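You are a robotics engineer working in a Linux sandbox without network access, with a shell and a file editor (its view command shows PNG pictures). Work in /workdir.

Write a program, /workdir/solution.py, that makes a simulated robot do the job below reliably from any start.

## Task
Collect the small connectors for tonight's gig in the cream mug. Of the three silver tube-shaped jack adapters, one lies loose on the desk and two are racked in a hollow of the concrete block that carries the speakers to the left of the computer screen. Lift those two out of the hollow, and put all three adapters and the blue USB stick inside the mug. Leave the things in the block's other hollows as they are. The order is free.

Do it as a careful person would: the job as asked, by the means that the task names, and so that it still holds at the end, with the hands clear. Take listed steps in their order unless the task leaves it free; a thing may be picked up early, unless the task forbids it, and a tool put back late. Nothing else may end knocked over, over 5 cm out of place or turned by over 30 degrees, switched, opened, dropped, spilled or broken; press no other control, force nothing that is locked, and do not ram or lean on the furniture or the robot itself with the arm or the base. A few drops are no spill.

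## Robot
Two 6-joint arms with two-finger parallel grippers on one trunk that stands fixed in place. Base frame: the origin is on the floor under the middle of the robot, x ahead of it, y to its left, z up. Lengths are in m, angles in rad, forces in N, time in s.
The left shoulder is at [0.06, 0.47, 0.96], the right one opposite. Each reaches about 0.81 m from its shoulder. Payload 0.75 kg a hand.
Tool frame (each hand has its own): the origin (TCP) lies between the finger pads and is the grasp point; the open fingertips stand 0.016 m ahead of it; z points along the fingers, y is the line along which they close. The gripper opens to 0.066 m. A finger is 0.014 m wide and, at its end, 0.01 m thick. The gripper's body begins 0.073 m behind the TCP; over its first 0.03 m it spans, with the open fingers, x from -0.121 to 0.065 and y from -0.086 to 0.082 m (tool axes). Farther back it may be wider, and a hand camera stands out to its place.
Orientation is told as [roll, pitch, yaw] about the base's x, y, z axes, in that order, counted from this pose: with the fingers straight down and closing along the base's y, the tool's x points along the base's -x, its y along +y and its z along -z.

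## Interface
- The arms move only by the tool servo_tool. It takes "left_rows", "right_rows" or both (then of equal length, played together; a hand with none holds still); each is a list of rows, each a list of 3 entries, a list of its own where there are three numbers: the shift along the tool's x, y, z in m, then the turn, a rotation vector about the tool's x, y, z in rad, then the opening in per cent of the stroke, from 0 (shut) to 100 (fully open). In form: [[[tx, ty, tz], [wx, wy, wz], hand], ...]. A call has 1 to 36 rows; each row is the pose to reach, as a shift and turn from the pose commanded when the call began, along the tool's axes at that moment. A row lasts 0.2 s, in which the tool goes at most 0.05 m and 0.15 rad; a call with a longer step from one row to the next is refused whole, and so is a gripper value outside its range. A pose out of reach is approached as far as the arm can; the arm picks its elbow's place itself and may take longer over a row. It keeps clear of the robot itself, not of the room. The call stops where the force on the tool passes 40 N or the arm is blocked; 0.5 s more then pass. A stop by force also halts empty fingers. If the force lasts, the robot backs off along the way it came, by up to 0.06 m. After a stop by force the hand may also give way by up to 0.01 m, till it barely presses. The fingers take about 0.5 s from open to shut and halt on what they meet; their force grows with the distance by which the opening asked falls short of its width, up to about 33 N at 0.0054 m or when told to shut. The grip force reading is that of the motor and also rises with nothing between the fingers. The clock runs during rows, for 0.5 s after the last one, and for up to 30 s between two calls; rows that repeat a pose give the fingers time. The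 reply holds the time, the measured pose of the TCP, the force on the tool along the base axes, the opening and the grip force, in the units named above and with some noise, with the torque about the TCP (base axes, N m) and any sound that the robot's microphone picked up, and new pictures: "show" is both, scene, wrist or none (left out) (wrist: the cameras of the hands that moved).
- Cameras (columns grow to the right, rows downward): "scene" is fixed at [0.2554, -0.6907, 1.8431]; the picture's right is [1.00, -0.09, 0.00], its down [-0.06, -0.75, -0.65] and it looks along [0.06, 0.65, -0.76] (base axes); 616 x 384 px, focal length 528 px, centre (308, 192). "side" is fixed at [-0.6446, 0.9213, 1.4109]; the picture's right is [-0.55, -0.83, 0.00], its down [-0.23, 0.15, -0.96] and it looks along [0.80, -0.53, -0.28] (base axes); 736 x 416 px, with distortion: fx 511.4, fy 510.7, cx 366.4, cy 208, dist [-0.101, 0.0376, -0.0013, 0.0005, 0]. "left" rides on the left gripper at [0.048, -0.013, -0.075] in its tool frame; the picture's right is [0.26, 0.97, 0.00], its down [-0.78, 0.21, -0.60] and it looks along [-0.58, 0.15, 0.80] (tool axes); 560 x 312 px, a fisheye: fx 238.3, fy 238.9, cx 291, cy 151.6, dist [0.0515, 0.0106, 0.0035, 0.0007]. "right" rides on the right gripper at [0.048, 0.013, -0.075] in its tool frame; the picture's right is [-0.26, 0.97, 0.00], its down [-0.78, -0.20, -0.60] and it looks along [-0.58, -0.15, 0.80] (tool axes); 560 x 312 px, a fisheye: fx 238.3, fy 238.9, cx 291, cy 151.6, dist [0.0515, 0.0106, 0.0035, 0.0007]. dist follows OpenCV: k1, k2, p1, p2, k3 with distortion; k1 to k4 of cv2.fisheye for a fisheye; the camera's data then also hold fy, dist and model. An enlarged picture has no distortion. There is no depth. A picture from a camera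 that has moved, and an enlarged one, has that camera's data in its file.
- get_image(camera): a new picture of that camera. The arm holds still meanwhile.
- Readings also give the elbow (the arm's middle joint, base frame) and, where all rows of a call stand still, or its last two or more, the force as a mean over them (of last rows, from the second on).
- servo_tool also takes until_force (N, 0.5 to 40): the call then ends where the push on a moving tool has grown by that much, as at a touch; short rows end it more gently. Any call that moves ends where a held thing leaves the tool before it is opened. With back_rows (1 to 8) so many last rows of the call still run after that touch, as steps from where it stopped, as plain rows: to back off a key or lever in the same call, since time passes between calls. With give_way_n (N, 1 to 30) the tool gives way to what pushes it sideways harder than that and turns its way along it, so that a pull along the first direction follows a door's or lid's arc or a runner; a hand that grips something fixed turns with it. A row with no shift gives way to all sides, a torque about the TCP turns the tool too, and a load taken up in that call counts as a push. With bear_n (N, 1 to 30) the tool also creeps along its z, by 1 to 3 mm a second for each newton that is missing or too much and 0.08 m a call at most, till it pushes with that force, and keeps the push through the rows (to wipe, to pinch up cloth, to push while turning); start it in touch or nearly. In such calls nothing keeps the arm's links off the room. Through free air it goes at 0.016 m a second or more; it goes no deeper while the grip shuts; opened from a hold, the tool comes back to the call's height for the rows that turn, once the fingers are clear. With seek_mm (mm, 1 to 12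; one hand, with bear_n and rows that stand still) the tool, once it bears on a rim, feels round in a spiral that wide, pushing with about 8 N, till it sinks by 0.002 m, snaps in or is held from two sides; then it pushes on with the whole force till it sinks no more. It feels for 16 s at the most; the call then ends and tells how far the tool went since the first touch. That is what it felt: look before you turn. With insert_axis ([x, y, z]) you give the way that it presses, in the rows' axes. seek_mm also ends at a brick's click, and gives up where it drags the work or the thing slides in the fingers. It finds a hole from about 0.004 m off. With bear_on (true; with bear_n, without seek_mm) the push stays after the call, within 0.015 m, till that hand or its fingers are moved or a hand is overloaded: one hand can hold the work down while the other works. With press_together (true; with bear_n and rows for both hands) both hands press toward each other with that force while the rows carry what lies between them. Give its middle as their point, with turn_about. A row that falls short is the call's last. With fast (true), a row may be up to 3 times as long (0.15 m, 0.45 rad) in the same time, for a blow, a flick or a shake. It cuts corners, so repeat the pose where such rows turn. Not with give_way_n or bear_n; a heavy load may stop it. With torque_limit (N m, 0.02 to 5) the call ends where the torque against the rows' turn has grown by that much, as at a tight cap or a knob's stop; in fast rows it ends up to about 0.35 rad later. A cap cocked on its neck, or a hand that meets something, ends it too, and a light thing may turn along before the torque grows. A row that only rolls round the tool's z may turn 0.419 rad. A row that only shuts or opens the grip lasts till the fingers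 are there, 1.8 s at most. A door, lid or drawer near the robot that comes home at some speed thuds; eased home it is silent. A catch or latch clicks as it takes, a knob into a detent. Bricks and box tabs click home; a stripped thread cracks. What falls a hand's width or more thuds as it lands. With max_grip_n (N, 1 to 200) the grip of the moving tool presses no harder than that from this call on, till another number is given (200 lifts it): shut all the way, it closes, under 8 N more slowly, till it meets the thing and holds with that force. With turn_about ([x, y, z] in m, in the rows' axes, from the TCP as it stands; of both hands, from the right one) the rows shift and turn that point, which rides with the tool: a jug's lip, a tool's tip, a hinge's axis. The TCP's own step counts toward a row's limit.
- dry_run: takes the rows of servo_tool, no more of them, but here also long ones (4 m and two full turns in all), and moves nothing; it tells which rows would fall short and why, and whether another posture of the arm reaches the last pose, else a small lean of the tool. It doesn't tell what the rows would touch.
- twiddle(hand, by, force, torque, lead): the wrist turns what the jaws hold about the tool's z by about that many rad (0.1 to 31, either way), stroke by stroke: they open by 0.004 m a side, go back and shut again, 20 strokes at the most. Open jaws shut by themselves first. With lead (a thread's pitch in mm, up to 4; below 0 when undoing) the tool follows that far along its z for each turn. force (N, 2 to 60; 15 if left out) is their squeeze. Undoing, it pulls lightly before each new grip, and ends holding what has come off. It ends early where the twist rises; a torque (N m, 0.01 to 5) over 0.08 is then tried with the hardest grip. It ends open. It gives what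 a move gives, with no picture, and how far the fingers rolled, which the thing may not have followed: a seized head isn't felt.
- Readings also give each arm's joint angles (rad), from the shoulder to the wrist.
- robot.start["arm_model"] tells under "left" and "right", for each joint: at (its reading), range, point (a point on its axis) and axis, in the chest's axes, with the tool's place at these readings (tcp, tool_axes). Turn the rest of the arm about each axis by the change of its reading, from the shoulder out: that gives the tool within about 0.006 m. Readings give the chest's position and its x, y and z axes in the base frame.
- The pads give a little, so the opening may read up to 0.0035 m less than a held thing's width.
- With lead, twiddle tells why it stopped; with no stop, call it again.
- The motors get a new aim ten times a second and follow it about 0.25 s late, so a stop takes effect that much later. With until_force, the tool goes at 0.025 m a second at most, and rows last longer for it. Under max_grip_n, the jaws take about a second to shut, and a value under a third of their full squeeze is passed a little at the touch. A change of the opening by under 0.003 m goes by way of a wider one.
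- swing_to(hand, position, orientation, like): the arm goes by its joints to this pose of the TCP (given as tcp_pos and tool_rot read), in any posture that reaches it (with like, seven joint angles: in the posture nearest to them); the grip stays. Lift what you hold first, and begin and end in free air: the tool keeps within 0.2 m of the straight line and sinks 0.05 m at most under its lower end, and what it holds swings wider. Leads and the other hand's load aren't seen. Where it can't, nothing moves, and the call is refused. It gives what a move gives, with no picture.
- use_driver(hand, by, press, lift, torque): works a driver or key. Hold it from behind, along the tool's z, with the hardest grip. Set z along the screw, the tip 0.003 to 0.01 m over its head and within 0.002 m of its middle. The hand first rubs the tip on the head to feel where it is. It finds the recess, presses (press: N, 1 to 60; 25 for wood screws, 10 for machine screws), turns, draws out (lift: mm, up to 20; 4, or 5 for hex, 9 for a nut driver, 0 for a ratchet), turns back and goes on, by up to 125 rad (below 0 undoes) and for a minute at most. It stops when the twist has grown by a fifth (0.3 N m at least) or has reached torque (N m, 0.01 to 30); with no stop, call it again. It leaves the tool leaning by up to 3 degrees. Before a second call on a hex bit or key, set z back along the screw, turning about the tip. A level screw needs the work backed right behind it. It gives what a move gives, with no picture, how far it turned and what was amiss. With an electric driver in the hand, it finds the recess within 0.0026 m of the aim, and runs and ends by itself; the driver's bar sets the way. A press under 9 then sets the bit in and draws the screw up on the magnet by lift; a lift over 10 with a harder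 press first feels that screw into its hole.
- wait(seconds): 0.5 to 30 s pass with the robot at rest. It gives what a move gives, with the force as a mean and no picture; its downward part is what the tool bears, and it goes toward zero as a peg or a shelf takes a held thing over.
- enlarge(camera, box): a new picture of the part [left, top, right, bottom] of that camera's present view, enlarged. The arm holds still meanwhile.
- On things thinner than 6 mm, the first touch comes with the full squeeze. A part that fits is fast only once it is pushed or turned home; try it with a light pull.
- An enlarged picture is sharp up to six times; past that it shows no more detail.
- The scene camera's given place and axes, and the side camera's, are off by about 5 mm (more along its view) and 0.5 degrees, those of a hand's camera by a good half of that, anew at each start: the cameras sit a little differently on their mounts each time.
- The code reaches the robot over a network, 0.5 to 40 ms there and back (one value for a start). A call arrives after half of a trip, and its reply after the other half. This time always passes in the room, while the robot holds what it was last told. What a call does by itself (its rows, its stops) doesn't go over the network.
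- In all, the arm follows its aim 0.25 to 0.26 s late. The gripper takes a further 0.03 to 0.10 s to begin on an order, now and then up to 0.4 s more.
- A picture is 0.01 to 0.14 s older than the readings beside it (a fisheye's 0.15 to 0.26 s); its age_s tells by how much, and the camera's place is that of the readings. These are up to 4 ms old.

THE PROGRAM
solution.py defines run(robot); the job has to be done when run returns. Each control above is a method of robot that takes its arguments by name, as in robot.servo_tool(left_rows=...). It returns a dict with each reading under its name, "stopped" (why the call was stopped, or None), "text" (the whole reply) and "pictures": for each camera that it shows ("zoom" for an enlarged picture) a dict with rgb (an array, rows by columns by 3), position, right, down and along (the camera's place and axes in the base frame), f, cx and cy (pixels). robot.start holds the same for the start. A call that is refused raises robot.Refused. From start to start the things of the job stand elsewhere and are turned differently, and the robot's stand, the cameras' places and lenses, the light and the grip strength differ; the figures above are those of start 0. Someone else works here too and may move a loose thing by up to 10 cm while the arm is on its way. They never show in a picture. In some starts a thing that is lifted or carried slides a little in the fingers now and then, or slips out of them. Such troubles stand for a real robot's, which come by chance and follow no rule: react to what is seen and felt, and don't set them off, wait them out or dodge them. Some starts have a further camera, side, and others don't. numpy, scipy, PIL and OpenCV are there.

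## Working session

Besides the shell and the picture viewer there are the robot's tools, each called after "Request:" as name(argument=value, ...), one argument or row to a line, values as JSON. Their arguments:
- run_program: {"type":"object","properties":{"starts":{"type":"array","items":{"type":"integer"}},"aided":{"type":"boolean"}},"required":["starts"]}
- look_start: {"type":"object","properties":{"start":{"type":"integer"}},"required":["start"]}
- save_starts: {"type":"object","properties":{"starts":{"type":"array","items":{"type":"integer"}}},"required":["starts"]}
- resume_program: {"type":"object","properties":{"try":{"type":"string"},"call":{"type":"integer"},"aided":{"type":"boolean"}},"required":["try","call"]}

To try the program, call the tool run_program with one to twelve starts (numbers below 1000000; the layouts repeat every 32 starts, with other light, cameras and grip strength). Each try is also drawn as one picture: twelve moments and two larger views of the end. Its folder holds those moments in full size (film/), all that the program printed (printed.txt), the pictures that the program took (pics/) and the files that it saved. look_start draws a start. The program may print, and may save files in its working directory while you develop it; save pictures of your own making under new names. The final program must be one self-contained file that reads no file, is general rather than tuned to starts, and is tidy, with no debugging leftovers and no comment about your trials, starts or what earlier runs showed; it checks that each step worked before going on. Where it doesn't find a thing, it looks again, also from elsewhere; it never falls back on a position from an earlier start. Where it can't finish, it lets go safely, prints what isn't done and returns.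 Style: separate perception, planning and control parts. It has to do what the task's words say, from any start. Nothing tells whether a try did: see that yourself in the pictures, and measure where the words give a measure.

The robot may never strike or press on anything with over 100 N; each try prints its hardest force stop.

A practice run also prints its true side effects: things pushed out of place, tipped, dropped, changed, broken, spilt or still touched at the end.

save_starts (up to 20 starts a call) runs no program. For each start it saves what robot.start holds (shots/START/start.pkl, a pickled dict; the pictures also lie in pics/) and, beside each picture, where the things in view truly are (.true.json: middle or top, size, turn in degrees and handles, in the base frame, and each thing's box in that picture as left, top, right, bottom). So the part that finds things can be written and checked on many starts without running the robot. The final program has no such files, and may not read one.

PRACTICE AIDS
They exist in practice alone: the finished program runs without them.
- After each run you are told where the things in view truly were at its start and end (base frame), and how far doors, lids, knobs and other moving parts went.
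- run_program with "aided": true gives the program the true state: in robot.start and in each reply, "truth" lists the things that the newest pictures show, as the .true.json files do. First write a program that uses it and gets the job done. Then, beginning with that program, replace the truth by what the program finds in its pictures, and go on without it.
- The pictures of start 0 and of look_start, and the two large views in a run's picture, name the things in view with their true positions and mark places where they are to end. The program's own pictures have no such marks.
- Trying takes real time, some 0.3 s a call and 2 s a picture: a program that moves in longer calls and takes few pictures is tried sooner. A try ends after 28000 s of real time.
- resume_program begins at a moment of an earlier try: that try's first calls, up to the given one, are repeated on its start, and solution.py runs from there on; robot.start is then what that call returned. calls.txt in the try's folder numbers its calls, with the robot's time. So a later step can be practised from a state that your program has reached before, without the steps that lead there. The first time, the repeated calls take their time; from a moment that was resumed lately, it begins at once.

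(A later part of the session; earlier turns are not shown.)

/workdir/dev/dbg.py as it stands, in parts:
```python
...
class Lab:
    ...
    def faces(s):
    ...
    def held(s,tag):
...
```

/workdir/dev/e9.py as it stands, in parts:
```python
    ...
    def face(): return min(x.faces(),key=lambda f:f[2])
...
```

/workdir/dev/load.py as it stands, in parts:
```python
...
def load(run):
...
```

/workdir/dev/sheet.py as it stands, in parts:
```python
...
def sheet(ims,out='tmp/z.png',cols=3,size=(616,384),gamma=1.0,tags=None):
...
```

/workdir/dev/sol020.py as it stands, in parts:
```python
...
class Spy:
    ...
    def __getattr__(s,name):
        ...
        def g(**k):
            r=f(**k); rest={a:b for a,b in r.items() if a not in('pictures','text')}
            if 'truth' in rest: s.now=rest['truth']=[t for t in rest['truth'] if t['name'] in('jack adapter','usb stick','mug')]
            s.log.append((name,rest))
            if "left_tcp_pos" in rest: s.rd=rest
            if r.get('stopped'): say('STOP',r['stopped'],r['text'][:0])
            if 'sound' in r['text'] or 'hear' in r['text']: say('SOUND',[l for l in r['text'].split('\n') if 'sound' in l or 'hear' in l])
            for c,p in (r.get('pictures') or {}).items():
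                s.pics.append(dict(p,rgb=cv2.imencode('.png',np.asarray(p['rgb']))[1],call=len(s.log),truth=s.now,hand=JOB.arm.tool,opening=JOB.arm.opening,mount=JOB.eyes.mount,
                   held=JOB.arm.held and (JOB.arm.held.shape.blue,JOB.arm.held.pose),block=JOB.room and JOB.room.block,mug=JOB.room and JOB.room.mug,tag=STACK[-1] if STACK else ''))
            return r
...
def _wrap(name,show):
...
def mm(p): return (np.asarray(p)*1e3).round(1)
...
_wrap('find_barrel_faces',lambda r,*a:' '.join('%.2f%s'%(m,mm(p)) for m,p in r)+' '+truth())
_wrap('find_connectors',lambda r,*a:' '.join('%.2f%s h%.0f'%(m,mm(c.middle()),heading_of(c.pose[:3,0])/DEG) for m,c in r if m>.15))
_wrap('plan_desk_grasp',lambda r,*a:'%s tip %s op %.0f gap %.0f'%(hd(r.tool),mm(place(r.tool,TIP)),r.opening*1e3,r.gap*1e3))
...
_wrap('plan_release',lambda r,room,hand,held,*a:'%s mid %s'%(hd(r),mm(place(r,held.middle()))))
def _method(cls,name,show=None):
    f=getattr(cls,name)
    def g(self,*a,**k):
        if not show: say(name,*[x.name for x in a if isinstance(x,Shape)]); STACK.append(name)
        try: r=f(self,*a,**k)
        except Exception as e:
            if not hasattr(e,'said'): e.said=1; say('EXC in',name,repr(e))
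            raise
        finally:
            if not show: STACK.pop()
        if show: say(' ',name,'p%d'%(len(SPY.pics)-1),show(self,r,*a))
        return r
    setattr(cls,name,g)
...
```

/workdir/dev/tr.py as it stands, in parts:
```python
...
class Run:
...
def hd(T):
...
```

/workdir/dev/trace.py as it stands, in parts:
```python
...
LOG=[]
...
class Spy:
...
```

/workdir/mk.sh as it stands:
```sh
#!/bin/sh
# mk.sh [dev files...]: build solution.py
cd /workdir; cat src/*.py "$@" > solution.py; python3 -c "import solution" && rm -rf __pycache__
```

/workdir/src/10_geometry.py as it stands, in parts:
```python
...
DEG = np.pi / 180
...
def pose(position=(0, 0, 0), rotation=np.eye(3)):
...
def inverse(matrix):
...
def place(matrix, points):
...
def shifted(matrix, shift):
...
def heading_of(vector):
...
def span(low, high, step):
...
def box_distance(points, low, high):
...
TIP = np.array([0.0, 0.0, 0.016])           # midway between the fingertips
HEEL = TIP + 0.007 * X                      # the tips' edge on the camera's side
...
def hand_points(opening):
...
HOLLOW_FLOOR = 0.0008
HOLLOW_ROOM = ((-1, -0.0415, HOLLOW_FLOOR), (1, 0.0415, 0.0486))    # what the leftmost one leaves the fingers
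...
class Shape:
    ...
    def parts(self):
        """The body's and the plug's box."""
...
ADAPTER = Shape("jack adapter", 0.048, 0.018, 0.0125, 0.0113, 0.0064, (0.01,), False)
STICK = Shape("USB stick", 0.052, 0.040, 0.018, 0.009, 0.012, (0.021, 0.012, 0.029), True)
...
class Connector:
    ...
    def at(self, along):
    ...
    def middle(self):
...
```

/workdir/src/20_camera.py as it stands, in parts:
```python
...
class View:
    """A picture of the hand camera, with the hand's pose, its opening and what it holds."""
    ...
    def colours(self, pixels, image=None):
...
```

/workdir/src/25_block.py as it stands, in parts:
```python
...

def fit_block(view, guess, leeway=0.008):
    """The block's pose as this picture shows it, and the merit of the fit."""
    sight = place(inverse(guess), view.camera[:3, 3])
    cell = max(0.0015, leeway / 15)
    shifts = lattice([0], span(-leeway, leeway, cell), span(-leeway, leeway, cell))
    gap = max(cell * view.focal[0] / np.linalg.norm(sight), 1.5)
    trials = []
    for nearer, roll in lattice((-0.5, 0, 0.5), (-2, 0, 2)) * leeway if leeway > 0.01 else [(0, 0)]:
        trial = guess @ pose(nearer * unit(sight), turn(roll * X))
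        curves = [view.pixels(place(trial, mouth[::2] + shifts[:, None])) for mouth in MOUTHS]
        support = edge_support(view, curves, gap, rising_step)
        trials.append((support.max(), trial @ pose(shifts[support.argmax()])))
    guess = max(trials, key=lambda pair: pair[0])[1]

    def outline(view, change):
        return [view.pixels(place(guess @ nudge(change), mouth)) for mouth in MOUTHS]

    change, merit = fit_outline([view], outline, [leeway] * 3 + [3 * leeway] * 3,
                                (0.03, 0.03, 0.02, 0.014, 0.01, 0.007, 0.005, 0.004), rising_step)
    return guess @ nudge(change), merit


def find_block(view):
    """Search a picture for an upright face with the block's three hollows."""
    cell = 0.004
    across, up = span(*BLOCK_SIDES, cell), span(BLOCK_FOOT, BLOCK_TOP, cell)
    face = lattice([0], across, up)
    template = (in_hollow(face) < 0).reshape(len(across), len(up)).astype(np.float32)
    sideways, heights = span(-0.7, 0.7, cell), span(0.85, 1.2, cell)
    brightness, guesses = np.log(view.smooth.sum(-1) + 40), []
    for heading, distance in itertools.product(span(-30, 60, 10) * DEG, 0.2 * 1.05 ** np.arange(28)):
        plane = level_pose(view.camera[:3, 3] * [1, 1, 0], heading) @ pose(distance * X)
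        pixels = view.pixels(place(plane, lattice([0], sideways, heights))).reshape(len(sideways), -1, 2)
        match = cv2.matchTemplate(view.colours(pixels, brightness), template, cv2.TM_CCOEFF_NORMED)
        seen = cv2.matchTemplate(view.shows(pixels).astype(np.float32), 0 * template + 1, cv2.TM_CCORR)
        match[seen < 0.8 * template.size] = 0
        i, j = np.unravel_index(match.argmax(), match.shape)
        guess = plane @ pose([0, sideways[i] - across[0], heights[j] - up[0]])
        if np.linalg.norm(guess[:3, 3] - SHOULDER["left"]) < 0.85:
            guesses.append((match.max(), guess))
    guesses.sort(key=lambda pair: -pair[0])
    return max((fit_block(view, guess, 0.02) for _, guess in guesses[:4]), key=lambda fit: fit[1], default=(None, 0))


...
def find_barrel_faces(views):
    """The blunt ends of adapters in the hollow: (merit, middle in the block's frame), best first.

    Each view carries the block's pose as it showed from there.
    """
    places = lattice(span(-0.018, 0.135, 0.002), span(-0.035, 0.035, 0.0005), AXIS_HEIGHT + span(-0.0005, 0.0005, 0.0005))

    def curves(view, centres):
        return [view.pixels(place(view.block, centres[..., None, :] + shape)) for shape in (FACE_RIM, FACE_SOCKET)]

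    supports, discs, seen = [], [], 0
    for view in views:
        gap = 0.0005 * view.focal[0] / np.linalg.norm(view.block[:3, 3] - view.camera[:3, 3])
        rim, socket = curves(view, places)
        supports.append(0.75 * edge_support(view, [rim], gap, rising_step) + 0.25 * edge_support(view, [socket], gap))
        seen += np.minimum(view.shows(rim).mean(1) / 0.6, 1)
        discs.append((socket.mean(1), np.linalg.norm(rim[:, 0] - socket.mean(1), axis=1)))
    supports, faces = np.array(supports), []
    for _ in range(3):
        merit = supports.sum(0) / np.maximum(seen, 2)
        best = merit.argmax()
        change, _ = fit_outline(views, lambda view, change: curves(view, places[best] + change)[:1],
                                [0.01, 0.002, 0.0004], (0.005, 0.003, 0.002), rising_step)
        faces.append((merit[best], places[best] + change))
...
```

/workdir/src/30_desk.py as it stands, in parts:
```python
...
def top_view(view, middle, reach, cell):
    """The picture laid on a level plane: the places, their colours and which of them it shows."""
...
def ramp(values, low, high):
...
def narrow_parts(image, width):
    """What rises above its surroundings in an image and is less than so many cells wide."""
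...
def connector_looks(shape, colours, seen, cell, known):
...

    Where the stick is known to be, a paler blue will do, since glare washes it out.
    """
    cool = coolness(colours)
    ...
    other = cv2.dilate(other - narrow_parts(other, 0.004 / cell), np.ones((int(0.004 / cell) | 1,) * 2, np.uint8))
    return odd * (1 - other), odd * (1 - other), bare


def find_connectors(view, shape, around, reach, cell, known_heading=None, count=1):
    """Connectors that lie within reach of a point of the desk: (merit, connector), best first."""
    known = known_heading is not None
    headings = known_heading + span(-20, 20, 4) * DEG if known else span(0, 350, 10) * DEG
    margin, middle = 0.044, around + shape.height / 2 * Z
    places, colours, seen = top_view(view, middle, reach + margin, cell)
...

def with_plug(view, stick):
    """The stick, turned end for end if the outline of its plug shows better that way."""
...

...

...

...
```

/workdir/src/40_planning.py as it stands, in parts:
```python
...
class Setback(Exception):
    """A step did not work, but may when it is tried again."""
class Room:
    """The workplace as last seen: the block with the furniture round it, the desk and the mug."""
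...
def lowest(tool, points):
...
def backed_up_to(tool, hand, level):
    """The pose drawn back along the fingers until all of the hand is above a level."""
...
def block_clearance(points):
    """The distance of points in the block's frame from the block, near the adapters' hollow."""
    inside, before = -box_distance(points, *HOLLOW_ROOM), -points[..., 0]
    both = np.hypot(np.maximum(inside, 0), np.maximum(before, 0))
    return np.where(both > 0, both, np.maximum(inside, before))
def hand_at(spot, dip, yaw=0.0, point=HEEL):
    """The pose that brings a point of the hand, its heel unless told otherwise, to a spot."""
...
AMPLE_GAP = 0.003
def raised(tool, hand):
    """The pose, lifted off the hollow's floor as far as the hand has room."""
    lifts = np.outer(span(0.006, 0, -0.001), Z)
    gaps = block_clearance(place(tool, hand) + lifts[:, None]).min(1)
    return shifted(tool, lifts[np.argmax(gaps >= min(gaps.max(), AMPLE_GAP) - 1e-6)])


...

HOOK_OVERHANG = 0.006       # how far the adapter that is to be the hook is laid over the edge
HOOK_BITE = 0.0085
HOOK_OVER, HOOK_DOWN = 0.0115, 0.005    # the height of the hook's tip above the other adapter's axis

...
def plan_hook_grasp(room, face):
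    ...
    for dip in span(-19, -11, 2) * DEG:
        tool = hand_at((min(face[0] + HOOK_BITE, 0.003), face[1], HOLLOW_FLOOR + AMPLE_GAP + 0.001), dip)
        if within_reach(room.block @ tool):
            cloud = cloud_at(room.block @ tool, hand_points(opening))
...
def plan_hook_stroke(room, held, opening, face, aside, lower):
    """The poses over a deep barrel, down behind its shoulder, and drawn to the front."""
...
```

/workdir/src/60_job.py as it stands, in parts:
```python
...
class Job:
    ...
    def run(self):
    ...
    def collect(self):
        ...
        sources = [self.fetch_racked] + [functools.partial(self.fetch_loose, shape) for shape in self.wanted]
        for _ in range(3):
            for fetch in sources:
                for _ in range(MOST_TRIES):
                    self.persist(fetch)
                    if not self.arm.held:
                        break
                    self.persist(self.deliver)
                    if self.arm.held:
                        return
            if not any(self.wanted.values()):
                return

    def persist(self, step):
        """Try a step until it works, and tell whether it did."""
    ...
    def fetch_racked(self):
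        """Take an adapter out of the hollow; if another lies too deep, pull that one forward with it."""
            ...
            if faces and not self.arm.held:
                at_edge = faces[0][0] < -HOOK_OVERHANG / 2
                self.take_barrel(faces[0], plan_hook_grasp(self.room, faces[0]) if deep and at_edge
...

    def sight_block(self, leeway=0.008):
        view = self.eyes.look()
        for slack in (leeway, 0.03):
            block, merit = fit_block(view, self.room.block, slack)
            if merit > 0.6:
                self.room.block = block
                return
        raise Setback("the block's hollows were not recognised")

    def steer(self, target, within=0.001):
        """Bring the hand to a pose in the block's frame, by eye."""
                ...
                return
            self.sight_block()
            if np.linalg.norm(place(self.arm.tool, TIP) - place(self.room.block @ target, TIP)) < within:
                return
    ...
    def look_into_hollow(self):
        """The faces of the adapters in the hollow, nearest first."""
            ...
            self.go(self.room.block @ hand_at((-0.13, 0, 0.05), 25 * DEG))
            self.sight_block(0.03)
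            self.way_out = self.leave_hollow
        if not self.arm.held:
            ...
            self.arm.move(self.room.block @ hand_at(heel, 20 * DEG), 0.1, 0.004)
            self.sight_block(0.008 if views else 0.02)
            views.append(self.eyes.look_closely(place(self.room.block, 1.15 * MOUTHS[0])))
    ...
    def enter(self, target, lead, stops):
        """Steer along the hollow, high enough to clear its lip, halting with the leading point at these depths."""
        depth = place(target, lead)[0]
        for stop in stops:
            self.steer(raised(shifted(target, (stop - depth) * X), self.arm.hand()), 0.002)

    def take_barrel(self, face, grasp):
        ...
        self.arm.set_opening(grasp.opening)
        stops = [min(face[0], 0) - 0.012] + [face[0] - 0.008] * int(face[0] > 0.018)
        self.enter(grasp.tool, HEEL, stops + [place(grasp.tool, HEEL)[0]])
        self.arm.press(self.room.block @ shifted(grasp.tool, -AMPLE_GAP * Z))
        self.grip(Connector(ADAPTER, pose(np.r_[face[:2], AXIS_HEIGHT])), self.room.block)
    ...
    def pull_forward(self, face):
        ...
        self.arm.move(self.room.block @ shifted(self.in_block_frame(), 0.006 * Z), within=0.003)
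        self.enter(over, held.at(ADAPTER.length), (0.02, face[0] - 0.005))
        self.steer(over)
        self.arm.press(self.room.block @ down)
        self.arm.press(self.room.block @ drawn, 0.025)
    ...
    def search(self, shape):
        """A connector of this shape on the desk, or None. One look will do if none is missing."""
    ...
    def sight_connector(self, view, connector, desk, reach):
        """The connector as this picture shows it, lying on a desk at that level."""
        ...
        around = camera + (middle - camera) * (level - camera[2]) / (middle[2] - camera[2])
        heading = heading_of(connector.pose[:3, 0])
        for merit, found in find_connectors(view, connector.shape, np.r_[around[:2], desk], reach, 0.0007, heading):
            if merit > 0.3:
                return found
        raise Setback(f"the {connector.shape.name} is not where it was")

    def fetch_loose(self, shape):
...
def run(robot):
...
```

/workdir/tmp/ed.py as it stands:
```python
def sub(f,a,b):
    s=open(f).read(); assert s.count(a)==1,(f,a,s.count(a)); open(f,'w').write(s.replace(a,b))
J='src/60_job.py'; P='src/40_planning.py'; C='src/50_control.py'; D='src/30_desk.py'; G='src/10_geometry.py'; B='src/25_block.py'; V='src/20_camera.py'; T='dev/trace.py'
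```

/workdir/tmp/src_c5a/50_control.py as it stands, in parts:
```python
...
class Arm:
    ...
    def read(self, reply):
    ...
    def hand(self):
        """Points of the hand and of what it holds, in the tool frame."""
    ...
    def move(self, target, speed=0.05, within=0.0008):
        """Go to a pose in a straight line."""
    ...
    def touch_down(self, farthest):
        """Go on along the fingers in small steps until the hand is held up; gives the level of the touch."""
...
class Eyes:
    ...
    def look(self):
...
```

View /workdir/tmp/z.png

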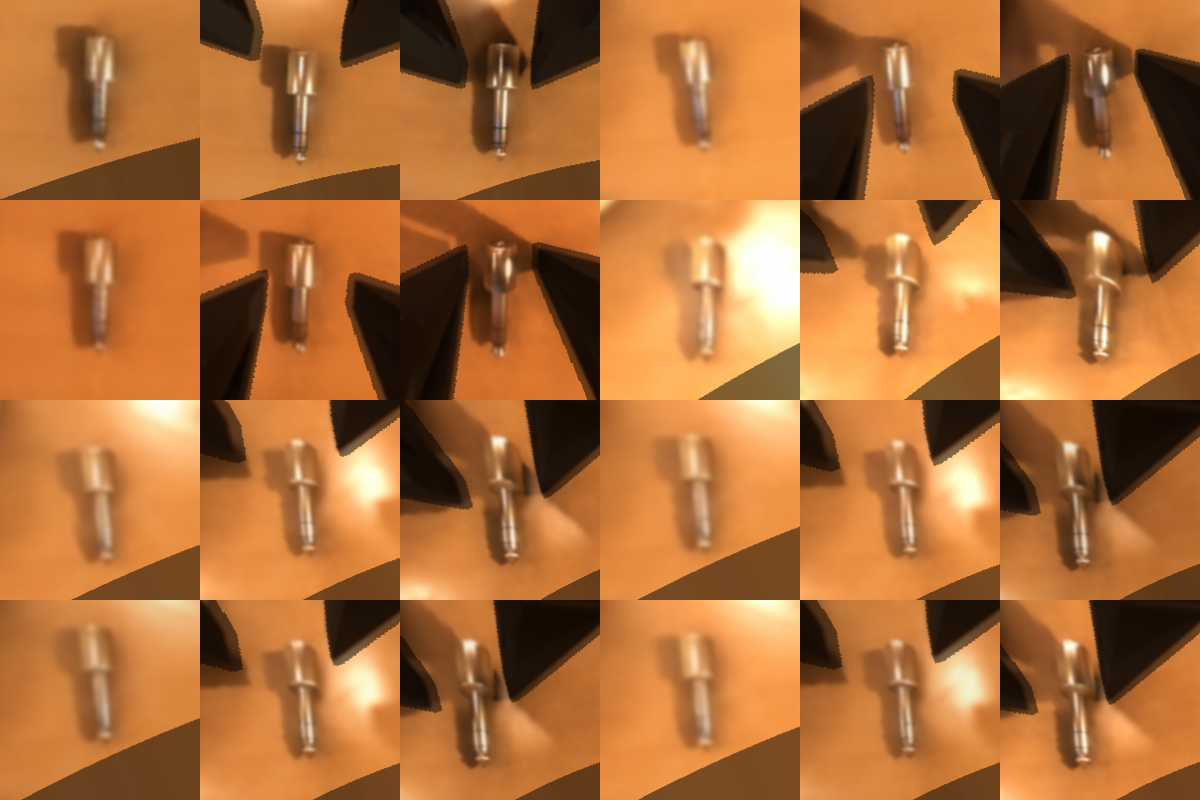

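```bash
cd /workdir && cat > tmp/b2.py <<'E'
exec(open('/workdir/dev/tr.py').read())
CASES=[[(View(dict(p,rgb=cv2.imdecode(p['rgb'],1)),p['hand'],p['opening'],p['mount']),m,h) for p,m,h in s] for s in pickle.load(open('/workdir/tmp/adapter_cases.pkl','rb'))]
old=connector_looks
def new(shape,colours,seen,cell,known):
    b,p,bare=old(shape,colours,seen,cell,known)
    if shape.blue: return b,p,bare
    g=np.log(colours[...,1]+10)
    g=np.where(seen,g,np.median(g[seen])).astype(np.float32)
    streak=np.maximum(narrow_parts(g,.005/cell),narrow_parts(-g,.005/cell)*(cv2.erode(seen.astype(np.uint8),np.ones((5,5)))))
    streak=ramp(cv2.GaussianBlur(streak,(0,0),.0008/cell),.05,.2)
    return np.maximum(b,streak),np.maximum(p,streak),np.minimum(bare,1-streak)
ims=[]
for s in CASES[:8]:
    for k,(v,m,h) in enumerate(s):
        o=[]
        for f in (old,new):
            connector_looks=f; o.append(find_connectors(v,ADAPTER,m-ADAPTER.height/2*Z,.012,.0007,5*DEG)[0])
        print(' | '.join('%.2f %s h%.0f'%(a,(c.at(.009)[:2]*1e3).round(1),heading_of(c.pose[:3,0])/DEG) for a,c in o))
        if k in (0,2,3):
            pl,c,seen=top_view(v,m,.04,.0007); l=new(ADAPTER,c,seen,.0007,True)[0]
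            im=cv2.resize((c*(.5+.5*seen[...,None])).astype(np.uint8),(300,300)); 
            for (a,cn),col in zip(o,((0,0,255),(0,255,0))):
                q=(place(cn.pose,[(0,-.006,0),(0,.006,0),(.018,.006,0),(.018,.003,0),(.048,.003,0),(.048,-.003,0),(.018,-.003,0),(.018,-.006,0)])-m)[:,1::-1]/.08*300+150
                cv2.polylines(im,[q.astype(np.int32)],True,col,1)
            ims.append(im[30:270,60:240])
    print()
sheet(ims,cols=6,size=(180,240))
E
python3 tmp/b2.py
```

```text
0.72 [414.8 132.7] h1 | 0.76 [409.9 133.8] h-3
0.76 [410.2 131.3] h-3 | 0.81 [410.2 129.5] h1
0.63 [407.8 130.3] h-3 | 0.70 [409.2 130.3] h-3
0.62 [410.6 128.5] h-3 | 0.87 [409.2 129.2] h-3

0.75 [508.1 138.1] h5 | 0.78 [506.  137.4] h5
0.69 [507.  134.9] h5 | 0.76 [505.6 134.9] h5
0.61 [506.7 133.2] h5 | 0.71 [506.  133.2] h5
0.58 [504.5 132.5] h1 | 0.70 [504.5 132.5] h1

0.84 [458.2 186.4] h-3 | 0.85 [456.8 186.4] h-3
0.78 [457.9 184.7] h-3 | 0.81 [456.5 184. ] h-3
0.69 [456.8 182.9] h-3 | 0.74 [456.1 182.9] h-3
0.70 [457.5 182.3] h-3 | 0.75 [456.8 181.6] h-3

0.37 [457.6 129.3] h9 | 0.41 [457.5 131.7] h5
0.51 [457.8 130.7] h5 | 0.65 [458.4 134.2] h-3
0.52 [458.8 132.7] h1 | 0.68 [458.8 134.5] h-3
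0.45 [455.9 128.3] h5 | 0.60 [454.4 133.2] h-3
0.51 [455.7 128.1] h5 | 0.63 [453.5 132.3] h-3

0.58 [507.3 138. ] h5 | 0.65 [507.3 138. ] h5
0.58 [510.7 132.8] h13 | 0.67 [509.8 135.3] h9
0.55 [511.8 131. ] h13 | 0.60 [512.3 133.5] h9
0.41 [507.4 125.6] h13 | 0.67 [509.1 134.7] h-3
0.52 [506.3 131.5] h1 | 0.71 [508.4 134.7] h-3
0.35 [506.6 125.5] h13 | 0.54 [509.7 134.6] h-3

0.54 [512. 137.] h9 | 0.62 [511.9 138.7] h5
0.61 [511.6 133.9] h9 | 0.70 [512.2 136.3] h5
0.53 [511.5 130.3] h13 | 0.57 [512.  132.8] h9
0.47 [507.1 125.7] h13 | 0.72 [508.8 134.1] h-3
0.49 [508.6 127.2] h13 | 0.53 [509.3 127.2] h13
0.46 [508.3 130.8] h5 | 0.76 [508.2 134.3] h-3

0.57 [516.7 135.2] h13 | 0.62 [512.9 138. ] h5
0.60 [510.6 132.5] h9 | 0.71 [511.2 134.9] h5
0.51 [511.8 130.3] h13 | 0.54 [512.3 132.8] h9
0.41 [506.8 125.2] h13 | 0.68 [509.2 134.3] h-3
0.49 [508.2 127.3] h13 | 0.59 [504.3 131.8] h1
0.51 [507.1 131.7] h1 | 0.77 [508.5 134.2] h-3

0.52 [513.1 138.7] h5 | 0.59 [513.1 138.7] h5
0.61 [510.8 133.9] h9 | 0.71 [511.4 135.6] h5
0.52 [512.  130.3] h13 | 0.54 [512.5 132.8] h9
0.43 [507.9 131.6] h1 | 0.71 [508.6 134.1] h-3
0.54 [508.3 126.6] h13 | 0.60 [503.  133.2] h1
```

View /workdir/tmp/z.png

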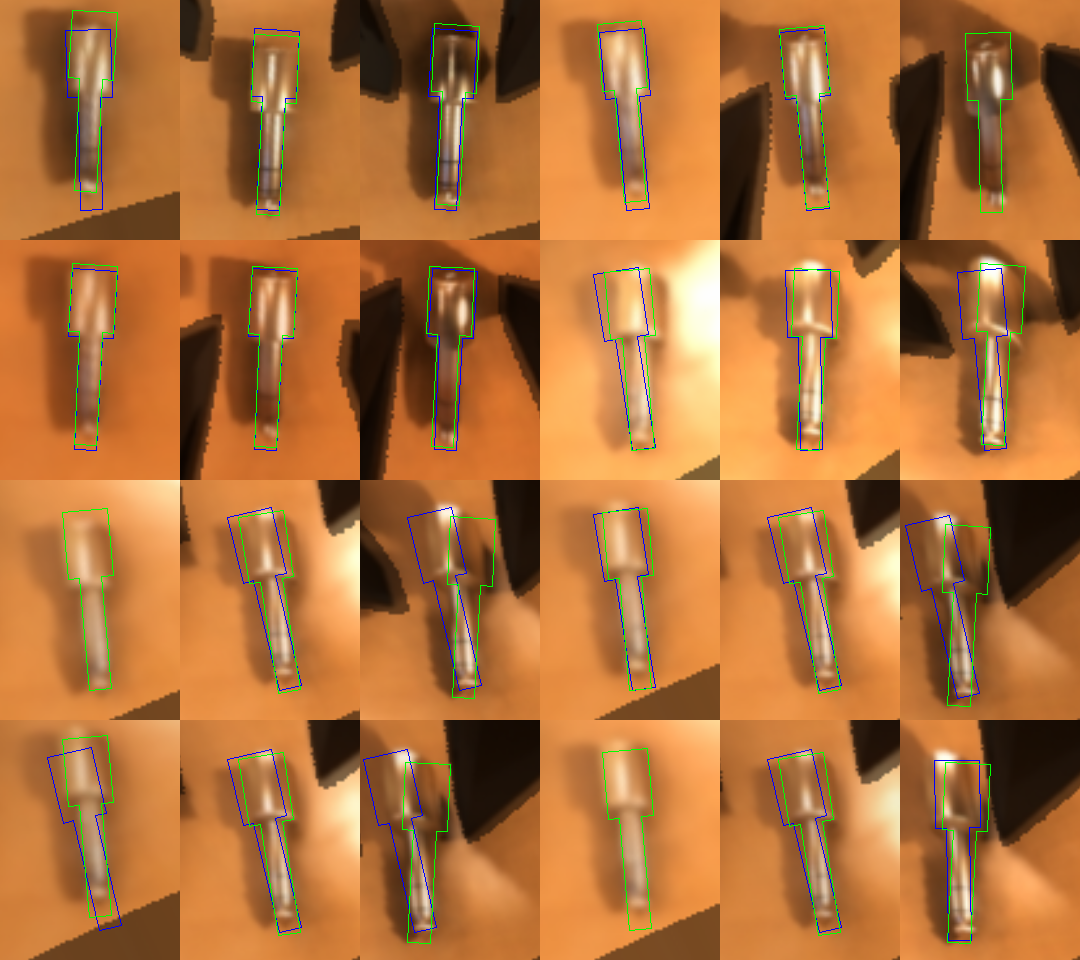

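```bash
cd /workdir && sed -i 's/    streak=np.maximum(narrow_parts(g,.005\/cell),.*/    streak=narrow_parts(g,.006\/cell)/; s/(0,0),.0008\/cell),.05,.2)/(0,0),.0012\/cell),.03,.14)/' tmp/b2.py && python3 tmp/b2.py | cut -d'|' -f2 | paste -sd' ' | fold -w 200
```

```text
 0.73 [414.8 132.7] h1  0.77 [410.2 131.3] h-3  0.69 [409.2 130.3] h-3  0.87 [409.9 129.2] h-3   0.77 [508.1 137.4] h5  0.69 [507.  134.9] h5  0.63 [506.7 133.2] h5  0.64 [504.5 132.5] h1   0.84 [458.
2 186.4] h-3  0.78 [457.9 184.7] h-3  0.69 [456.8 182.9] h-3  0.75 [456.8 182.3] h-3   0.46 [456.9 130. ] h9  0.66 [457.8 130.7] h5  0.68 [456.7 133.4] h1  0.66 [454.4 132.5] h-3  0.71 [454.2 132.3] h
-3   0.59 [507.3 138. ] h5  0.60 [509.8 134.6] h9  0.54 [511.8 131.7] h13  0.60 [507.  132.2] h1  0.64 [507.  132.2] h1  0.50 [506.6 126.2] h13   0.57 [512. 137.] h9  0.63 [511.6 133.9] h9  0.51 [512.
2 131. ] h13  0.66 [506.7 132.3] h1  0.55 [510.3 126.2] h17  0.68 [506.8 132.5] h1   0.57 [513.  136.3] h9  0.61 [511.5 131.4] h13  0.48 [511.8 130.3] h13  0.61 [506.4 131.8] h1  0.53 [510.6 126.3] h1
7  0.67 [506.4 131.7] h1   0.56 [508.2 138. ] h5  0.63 [510.8 133.9] h9  0.51 [512.  130.3] h13  0.66 [506.5 131.6] h1  0.52 [496.  131.8] h1 
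```

View /workdir/tmp/z.png

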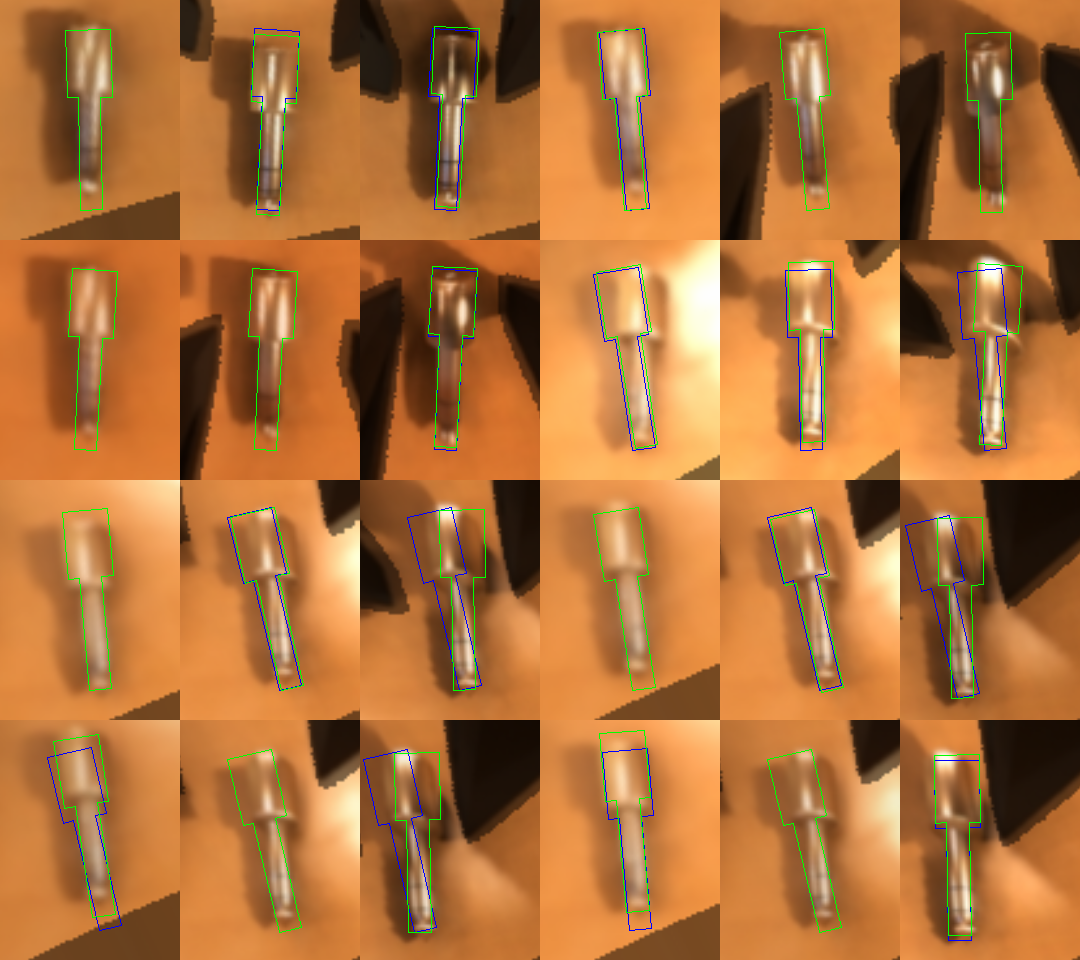

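```bash
cd /workdir && python3 - <<'E'
exec(open('tmp/ed.py').read())
sub(D,'''def find_connectors(view, shape, around, reach, cell, known_heading=None, count=1):
    """Connectors that lie within reach of a point of the desk: (merit, connector), best first."""
    known = known_heading is not None
    headings = known_heading + span(-20, 20, 4) * DEG if known else span(0, 350, 10) * DEG
''','''def find_connectors(view, shape, around, reach, cell, headings=None, count=1):
    """Connectors that lie within reach of a point of the desk: (merit, connector), best first."""
    known = headings is not None
    headings = headings if known else span(0, 350, 10) * DEG
''')
sub(D,'''def with_plug(view, stick):''','''def grain_heading(view, connector):
    """The connector's heading, from the way that its edges and glints run."""
    places, colours, seen = top_view(view, connector.middle(), 0.032, 0.0005)
    local = place(inverse(connector.pose), places)
    near = np.min([box_distance(local, *box) for box in connector.shape.parts()], 0) < 0.003
    near &= cv2.erode(seen.astype(np.uint8), np.ones((7, 7), np.uint8)) > 0
    slope_x, slope_y = np.gradient(cv2.GaussianBlur(np.log(colours + 10), (0, 0), 1), axis=(0, 1))
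    rough = heading_of(connector.pose[:3, 0])
    slopes = ((slope_y - 1j * slope_x) * np.exp(-1j * rough))[near]
    return rough + np.angle((slopes ** 2)[np.abs(slopes.imag) < 0.6 * np.abs(slopes.real)].sum()) / 2


def find_again(view, shape, around, reach, heading):
    """A connector whose place and heading are roughly known, found closely: (merit, connector)."""
    for _, rough in find_connectors(view, shape, around, reach, 0.0007, heading + span(-20, 20, 8) * DEG):
        foot = rough.middle() - shape.height / 2 * Z
        return find_connectors(view, shape, foot, 0.006, 0.0007, [grain_heading(view, rough)])[0]
    return 0, None


def with_plug(view, stick):''')
sub(J,'''        heading = heading_of(connector.pose[:3, 0])
        for merit, found in find_connectors(view, connector.shape, np.r_[around[:2], desk], reach, 0.0007, heading):
            if merit > 0.3:
                return found
        raise Setback(f"the {connector.shape.name} is not where it was")
''','''        merit, found = find_again(view, connector.shape, np.r_[around[:2], desk], reach, heading_of(connector.pose[:3, 0]))
        if merit < 0.3:
            raise Setback(f"the {connector.shape.name} is not where it was")
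        return found
''')
sub('tmp/b2.py',"find_connectors(v,ADAPTER,m-ADAPTER.height/2*Z,.012,.0007,5*DEG)[0]","find_again(v,ADAPTER,m-ADAPTER.height/2*Z,.012,5*DEG)")
E
python3 tmp/b2.py
```

```text
0.73 [415.2 132.9] h-1 | 0.73 [415.2 132.9] h-1
0.76 [410.6 130.7] h-2 | 0.78 [410.6 131.4] h-2
0.64 [407.5 130.1] h-3 | 0.70 [409.6 130.5] h-2
0.62 [411.  129.2] h-4 | 0.89 [410.3 129.3] h-2

0.74 [508.5 137.3] h7 | 0.77 [508.5 137.3] h7
0.69 [506.6 135. ] h3 | 0.70 [506.6 135. ] h3
0.60 [507.  133.8] h4 | 0.64 [507.  133.8] h4
0.56 [504.2 132. ] h4 | 0.62 [504.2 132. ] h4

0.84 [457.9 185.5] h-1 | 0.84 [457.9 185.5] h-1
0.78 [458.3 183.9] h-1 | 0.79 [458.3 183.9] h-1
0.68 [456.5 183.2] h-3 | 0.70 [456.5 183.2] h-3
0.67 [457.9 180.3] h3 | 0.70 [457.9 180.3] h3

0.33 [457.1 131. ] h3 | 0.45 [457.1 131.7] h4
0.49 [458.1 131.9] h2 | 0.65 [457.4 131.9] h2
0.53 [457.8 132.3] h1 | 0.68 [457.1 133. ] h1
0.45 [455.5 129.9] h0 | 0.66 [454.8 131.3] h0
0.51 [456.  130.7] h-1 | 0.71 [453.9 131.9] h-3

0.58 [505.6 136. ] h9 | 0.59 [507.  135.9] h9
0.57 [510.1 134.3] h9 | 0.60 [510.1 135. ] h9
0.52 [511.2 132.7] h8 | 0.52 [511.9 133.4] h8
0.38 [506.1 126.3] h9 | 0.54 [506.7 130.9] h5
0.50 [506.7 130. ] h5 | 0.64 [506.7 130.8] h5
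0.31 [506.7 127.9] h8 | 0.46 [506.6 130.5] h6

0.54 [512.3 136.8] h8 | 0.57 [512.3 136.8] h8
0.60 [511.2 134.4] h8 | 0.63 [511.2 134.4] h8
0.52 [511.7 131.4] h10 | 0.49 [511.7 132.2] h10
0.42 [506.5 127.4] h8 | 0.62 [506.4 130.1] h5
0.49 [508.  130.3] h8 | 0.52 [509.4 129.3] h9
0.48 [507.2 130.4] h5 | 0.66 [506.5 130.4] h5

0.57 [513.3 136.7] h9 | 0.57 [513.3 136.7] h9
0.60 [510.9 132.7] h9 | 0.61 [510.9 132.7] h9
0.49 [511.3 130.7] h10 | 0.47 [511.3 131.4] h10
0.36 [507.  127.2] h9 | 0.56 [506.8 130.3] h5
0.49 [507.6 129.8] h7 | 0.52 [509.  129.5] h9
0.49 [507.5 130.2] h6 | 0.66 [506.8 130.2] h6

0.52 [513.5 137.5] h8 | 0.56 [513.5 137.5] h8
0.60 [510.4 133.5] h9 | 0.63 [511.1 134.2] h9
0.51 [511.5 130.7] h10 | 0.50 [511.5 131.4] h10
0.41 [508.3 130. ] h6 | 0.63 [506.9 130. ] h6
0.53 [508.4 129.2] h7 | 0.52 [499.2 130.2] h6
```

View /workdir/tmp/z.png

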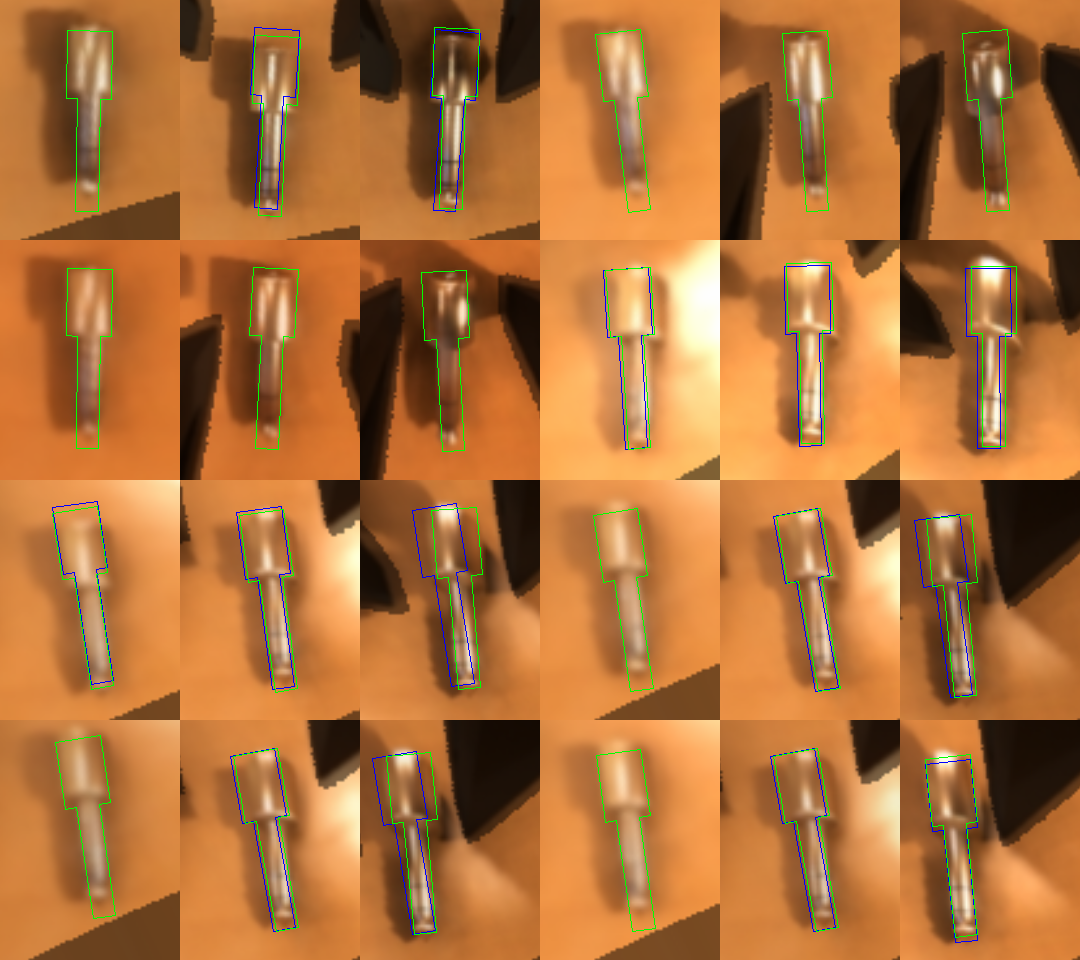

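```bash
cd /workdir && python3 - <<'E'
exec(open('tmp/ed.py').read())
sub(D,'''    Where the stick is known to be, a paler blue will do, since glare washes it out.
''','''    Where the thing is known to be, a paler blue will do for the stick, since glare washes
    it out, and glints will do for an adapter, since it mirrors the desk.
''')
sub(D,'''    return odd * (1 - other), odd * (1 - other), bare
''','''    metal = odd * (1 - other)
    if known:
        brightness = np.log(np.where(seen, colours[..., 1], np.median(colours[seen, 1])) + 10)
        glints = ramp(cv2.GaussianBlur(narrow_parts(brightness, 0.006 / cell), (0, 0), 0.0012 / cell), 0.03, 0.14)
        metal, bare = np.maximum(metal, glints), np.minimum(bare, 1 - glints)
    return metal, metal, bare
''')
sub(P,'''    """The distance of points in the block's frame from the block, near the adapters' hollow."""
    inside, before = -box_distance(points, *HOLLOW_ROOM), -points[..., 0]
''','''    """The room that points in the block's frame have at the adapters' hollow.

    A gap in front of the block counts threefold, since nothing has to slide along there.
    """
    inside, before = -box_distance(points, *HOLLOW_ROOM), -3 * points[..., 0]
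''')
sub(P,'''    """The pose, lifted off the hollow's floor as far as the hand has room."""
    lifts = np.outer(span(0.006, 0, -0.001), Z)
    gaps = block_clearance(place(tool, hand) + lifts[:, None]).min(1)
    return shifted(tool, lifts[np.argmax(gaps >= min(gaps.max(), AMPLE_GAP) - 1e-6)])
''','''    """The pose, lifted off the hollow's floor as far as its roof allows."""
    points = place(tool, hand)
    top = points[points[:, 0] > 0, 2].max(initial=0)
    return shifted(tool, np.clip(HOLLOW_ROOM[1][2] - AMPLE_GAP - top, 0, 0.006) * Z)
''')
sub(J,'''    def sight_block(self, leeway=0.008):
        view = self.eyes.look()
        for slack in (leeway, 0.03):
            block, merit = fit_block(view, self.room.block, slack)
            if merit > 0.6:
                self.room.block = block
                return
        raise Setback("the block's hollows were not recognised")
''','''    def sight_block(self):
        block, merit = follow_block(self.eyes.look(), self.room.block)
        if merit < 0.6:
            raise Setback("the block's hollows were not recognised")
        self.room.block = block
''')
sub(J,"            self.sight_block(0.03)\n","            self.sight_block()\n")
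sub(J,"self.sight_block(0.008 if views else 0.02)","self.sight_block()")
sub(B,"def fit_block(view, guess, leeway=0.008):","def fit_block(view, guess, leeway):")
sub(B,'''def find_block(view):''','''def follow_block(view, guess):
    """Fit the block near a guess, with more leeway as long as the fit is doubtful."""
    fits = []
    for leeway in (0.008, 0.015, 0.022, 0.03):
        fits.append(fit_block(view, guess, leeway))
        if fits[-1][1] > 0.8:
            break
    return max(fits, key=lambda fit: fit[1])


def find_block(view):''')
sub(J,'''        """Steer along the hollow, high enough to clear its lip, halting with the leading point at these depths."""
        depth = place(target, lead)[0]
        for stop in stops:
            self.steer(raised(shifted(target, (stop - depth) * X), self.arm.hand()), 0.002)
''','''        """Steer along the hollow to just above a pose, halting with the leading point at these depths."""
        above, depth = raised(target, self.arm.hand()), place(target, lead)[0]
        for stop in stops + [depth]:
            self.steer(shifted(above, (stop - depth) * X), 0.002)
''')
sub(J,'''        stops = [min(face[0], 0) - 0.012] + [face[0] - 0.008] * int(face[0] > 0.018)
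        self.enter(grasp.tool, HEEL, stops + [place(grasp.tool, HEEL)[0]])
''','''        self.enter(grasp.tool, HEEL, [min(face[0], 0) - 0.012] + [face[0] - 0.008] * int(face[0] > 0.018))
''')
sub(J,'''        self.enter(over, held.at(ADAPTER.length), (0.02, face[0] - 0.005))
        self.steer(over)
''','''        self.enter(over, held.at(ADAPTER.length), [0.02, face[0] - 0.005])
''')
sub(J,'''        for _ in range(3):
            self.arm.move(backed_up_to(connector.pose @ grasp.tool, hand, min(lowest(self.arm.tool, hand), desk + 0.014)), within=0.001)
            desk = self.arm.touch_down(0.05)
            connector = self.sight_connector(self.eyes.look(), connector, desk, 0.012)
            miss = place(inverse(connector.pose), place(self.arm.tool, TIP)) - place(grasp.tool, TIP)
            if abs(miss[0]) < 0.004 and abs(miss[1]) < 0.0035:
                break
            self.arm.move(backed_up_to(self.arm.tool, hand, desk + 0.005), within=0.003)
        else:
            raise Setback(f"the fingers did not get round the {shape.name}")
''','''        level = desk + 0.014
        for tolerance in (0.004, 0.005, 0.007):
            self.arm.move(backed_up_to(connector.pose @ grasp.tool, hand, level), within=0.001)
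            desk = self.arm.touch_down(0.05)
            connector = self.sight_connector(self.eyes.look(), connector, desk, 0.012)
            miss = place(inverse(connector.pose), place(self.arm.tool, TIP)) - place(grasp.tool, TIP)
            if np.abs(miss[:2]).max() < tolerance:
                break
            level = desk + 0.005
            self.arm.move(backed_up_to(self.arm.tool, hand, level), within=0.003)
        else:
            raise Setback(f"the fingers did not get round the {shape.name}")
''')
sub(T,"""            r=f(**k); rest=""","""            if len(s.log)>CAP: raise SystemExit('cap')
            r=f(**k); rest=""")
sub(T,"LOG=[]\n","LOG=[]; CAP=480\n")
sub(T,"_wrap('find_connectors',","_wrap('find_again',lambda r,*a:'%.2f%s h%.0f'%(r[0],mm(r[1].middle()),heading_of(r[1].pose[:3,0])/DEG) if r[1] else None)\n_fc=find_connectors\n_wrap('find_connectors',")
sub(T,"def _method(","_fc2=find_connectors\ndef find_connectors(*a,**k): return (_fc if len(a)>5 else _fc2)(*a,**k)\ndef _method(")
E
cat > tmp/b3.py <<'E'
exec(open('/workdir/dev/tr.py').read())
import re
for run in ('020','021_start65','021_start68','027'):
    R=Run(run); shape=None; L=open(R.dir+'/trace.txt').read().split('\n'); o=[]
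    for l in L:
        if 'fetch_loose' in l and 'EXC' not in l: shape='USB' in l
        m=re.search(r'find_connectors p(\d+) ([\d.]+)\[([^\]]*)\] h(-?\d+)',l)
        if m and shape and R.pics[int(m[1])]['tag']=='fetch_loose':
            p=np.array(m[3].split(),float)/1e3; a,c=find_again(R[int(m[1])],STICK,p-.0045*Z,.012,float(m[4])*DEG)
            o.append('%s>%.2f %s h%s>%.0f'%(m[2],a,((c.middle()-p)[:2]*1e3).round(),m[4],heading_of(c.pose[:3,0])/DEG))
    print(run,*o,sep=' | ')
R=Run('027'); B=R.pics[131]['block']; room=Room(B); v=R[131]
for x in (.067,.072,.075):
    try:
        r=plan_hook_stroke(room,v.held,.012,np.array([x,.018,.006]),0,0); print(x,[(hd(T),(place(T,v.held.at(.046))*1e3).round(1), round(block_clearance(place(T,hand_points(.012))).min()*1e3,1)) for T in r[:2]])
    except Setback as s: print(x,s)
E
python3 tmp/b3.py
```

```text
020
021_start65 | 0.61>0.82 [ 0. -0.] h4>5 | 0.59>0.83 [2. 0.] h4>6 | 0.65>0.81 [ 0. -0.] h4>6 | 0.61>0.79 [ 1. -0.] h4>6 | 0.40>0.71 [0. 0.] h12>9 | 0.69>0.85 [1. 0.] h-10>-8 | 0.69>0.85 [1. 0.] h-10>-8 | 0.70>0.84 [ 1. -0.] h-10>-8 | 0.72>0.83 [ 1. -0.] h-10>-8 | 0.49>0.79 [ 0. -0.] h-14>-11
021_start68 | 0.70>0.86 [ 1. -0.] h0>-0 | 0.73>0.87 [2. 0.] h0>0 | 0.72>0.86 [1. 0.] h4>1 | 0.66>0.85 [ 0. -0.] h4>1 | 0.65>0.85 [ 0. -0.] h-4>1
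027 | 0.84>0.84 [-0.  0.] h4>5 | 0.86>0.86 [0. 0.] h4>5 | 0.84>0.83 [-0.  0.] h4>6 | 0.78>0.79 [-0.  0.] h8>6 | 0.69>0.68 [-0.  0.] h8>10 | 0.60>0.60 [-0. -0.] h12>9
0.067 [('h7 d-3 l0', array([91., 18., 18.]), np.float64(0.7)), ('h5 d-0 l0', array([91. , 18. , 11.5]), np.float64(-0.1))]
0.072 [('h7 d-3 l0', array([91., 18., 18.]), np.float64(0.7)), ('h5 d-0 l0', array([91. , 18. , 11.5]), np.float64(-0.1))]
0.075 an adapter lies too deep in the hollow
```

```bash
cd /workdir && python3 - <<'E'
exec(open('tmp/ed.py').read())
sub(P,'''HOOK_OVERHANG = 0.006       # how far the adapter that is to be the hook is laid over the edge
HOOK_BITE = 0.0085
HOOK_OVER, HOOK_DOWN = 0.0115, 0.005 ''','''HOOK_OVERHANG = 0.0105      # how far the adapter that is to be the hook is laid over the edge
HOOK_BITE = 0.009
HOOK_OVER, HOOK_DOWN = 0.0125, 0.005 ''')
sub(P,'''        tool = hand_at((min(face[0] + HOOK_BITE, 0.003), face[1], HOLLOW_FLOOR + AMPLE_GAP + 0.001), dip)
''','''        tool = hand_at((min(face[0] + HOOK_BITE, -0.001), face[1], HOLLOW_FLOOR), dip)
''')
sub(J,"at_edge = faces[0][0] < -HOOK_OVERHANG / 2","at_edge = faces[0][0] < -0.75 * HOOK_OVERHANG")
sub(B,"span(-0.018, 0.135, 0.002)","span(-0.02, 0.135, 0.002)")
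E
cat > tmp/lab.py <<'E'
def run(robot):
    global SPY,JOB
    SPY=Spy(robot); JOB=job=Job(SPY)
    try:
        for s in (job.park_other_arm,job.calibrate,job.locate_block): job.persist(s)
        job.fetch_racked()
        job.look_into_hollow()
    finally:
        open('trace.txt','w').write('\n'.join(LOG)+'\n'); pickle.dump(dict(pics=SPY.pics,log=SPY.log),open('data.pkl','wb'))
E
./mk.sh dev/trace.py tmp/lab.py
```

```text
(no output)
```

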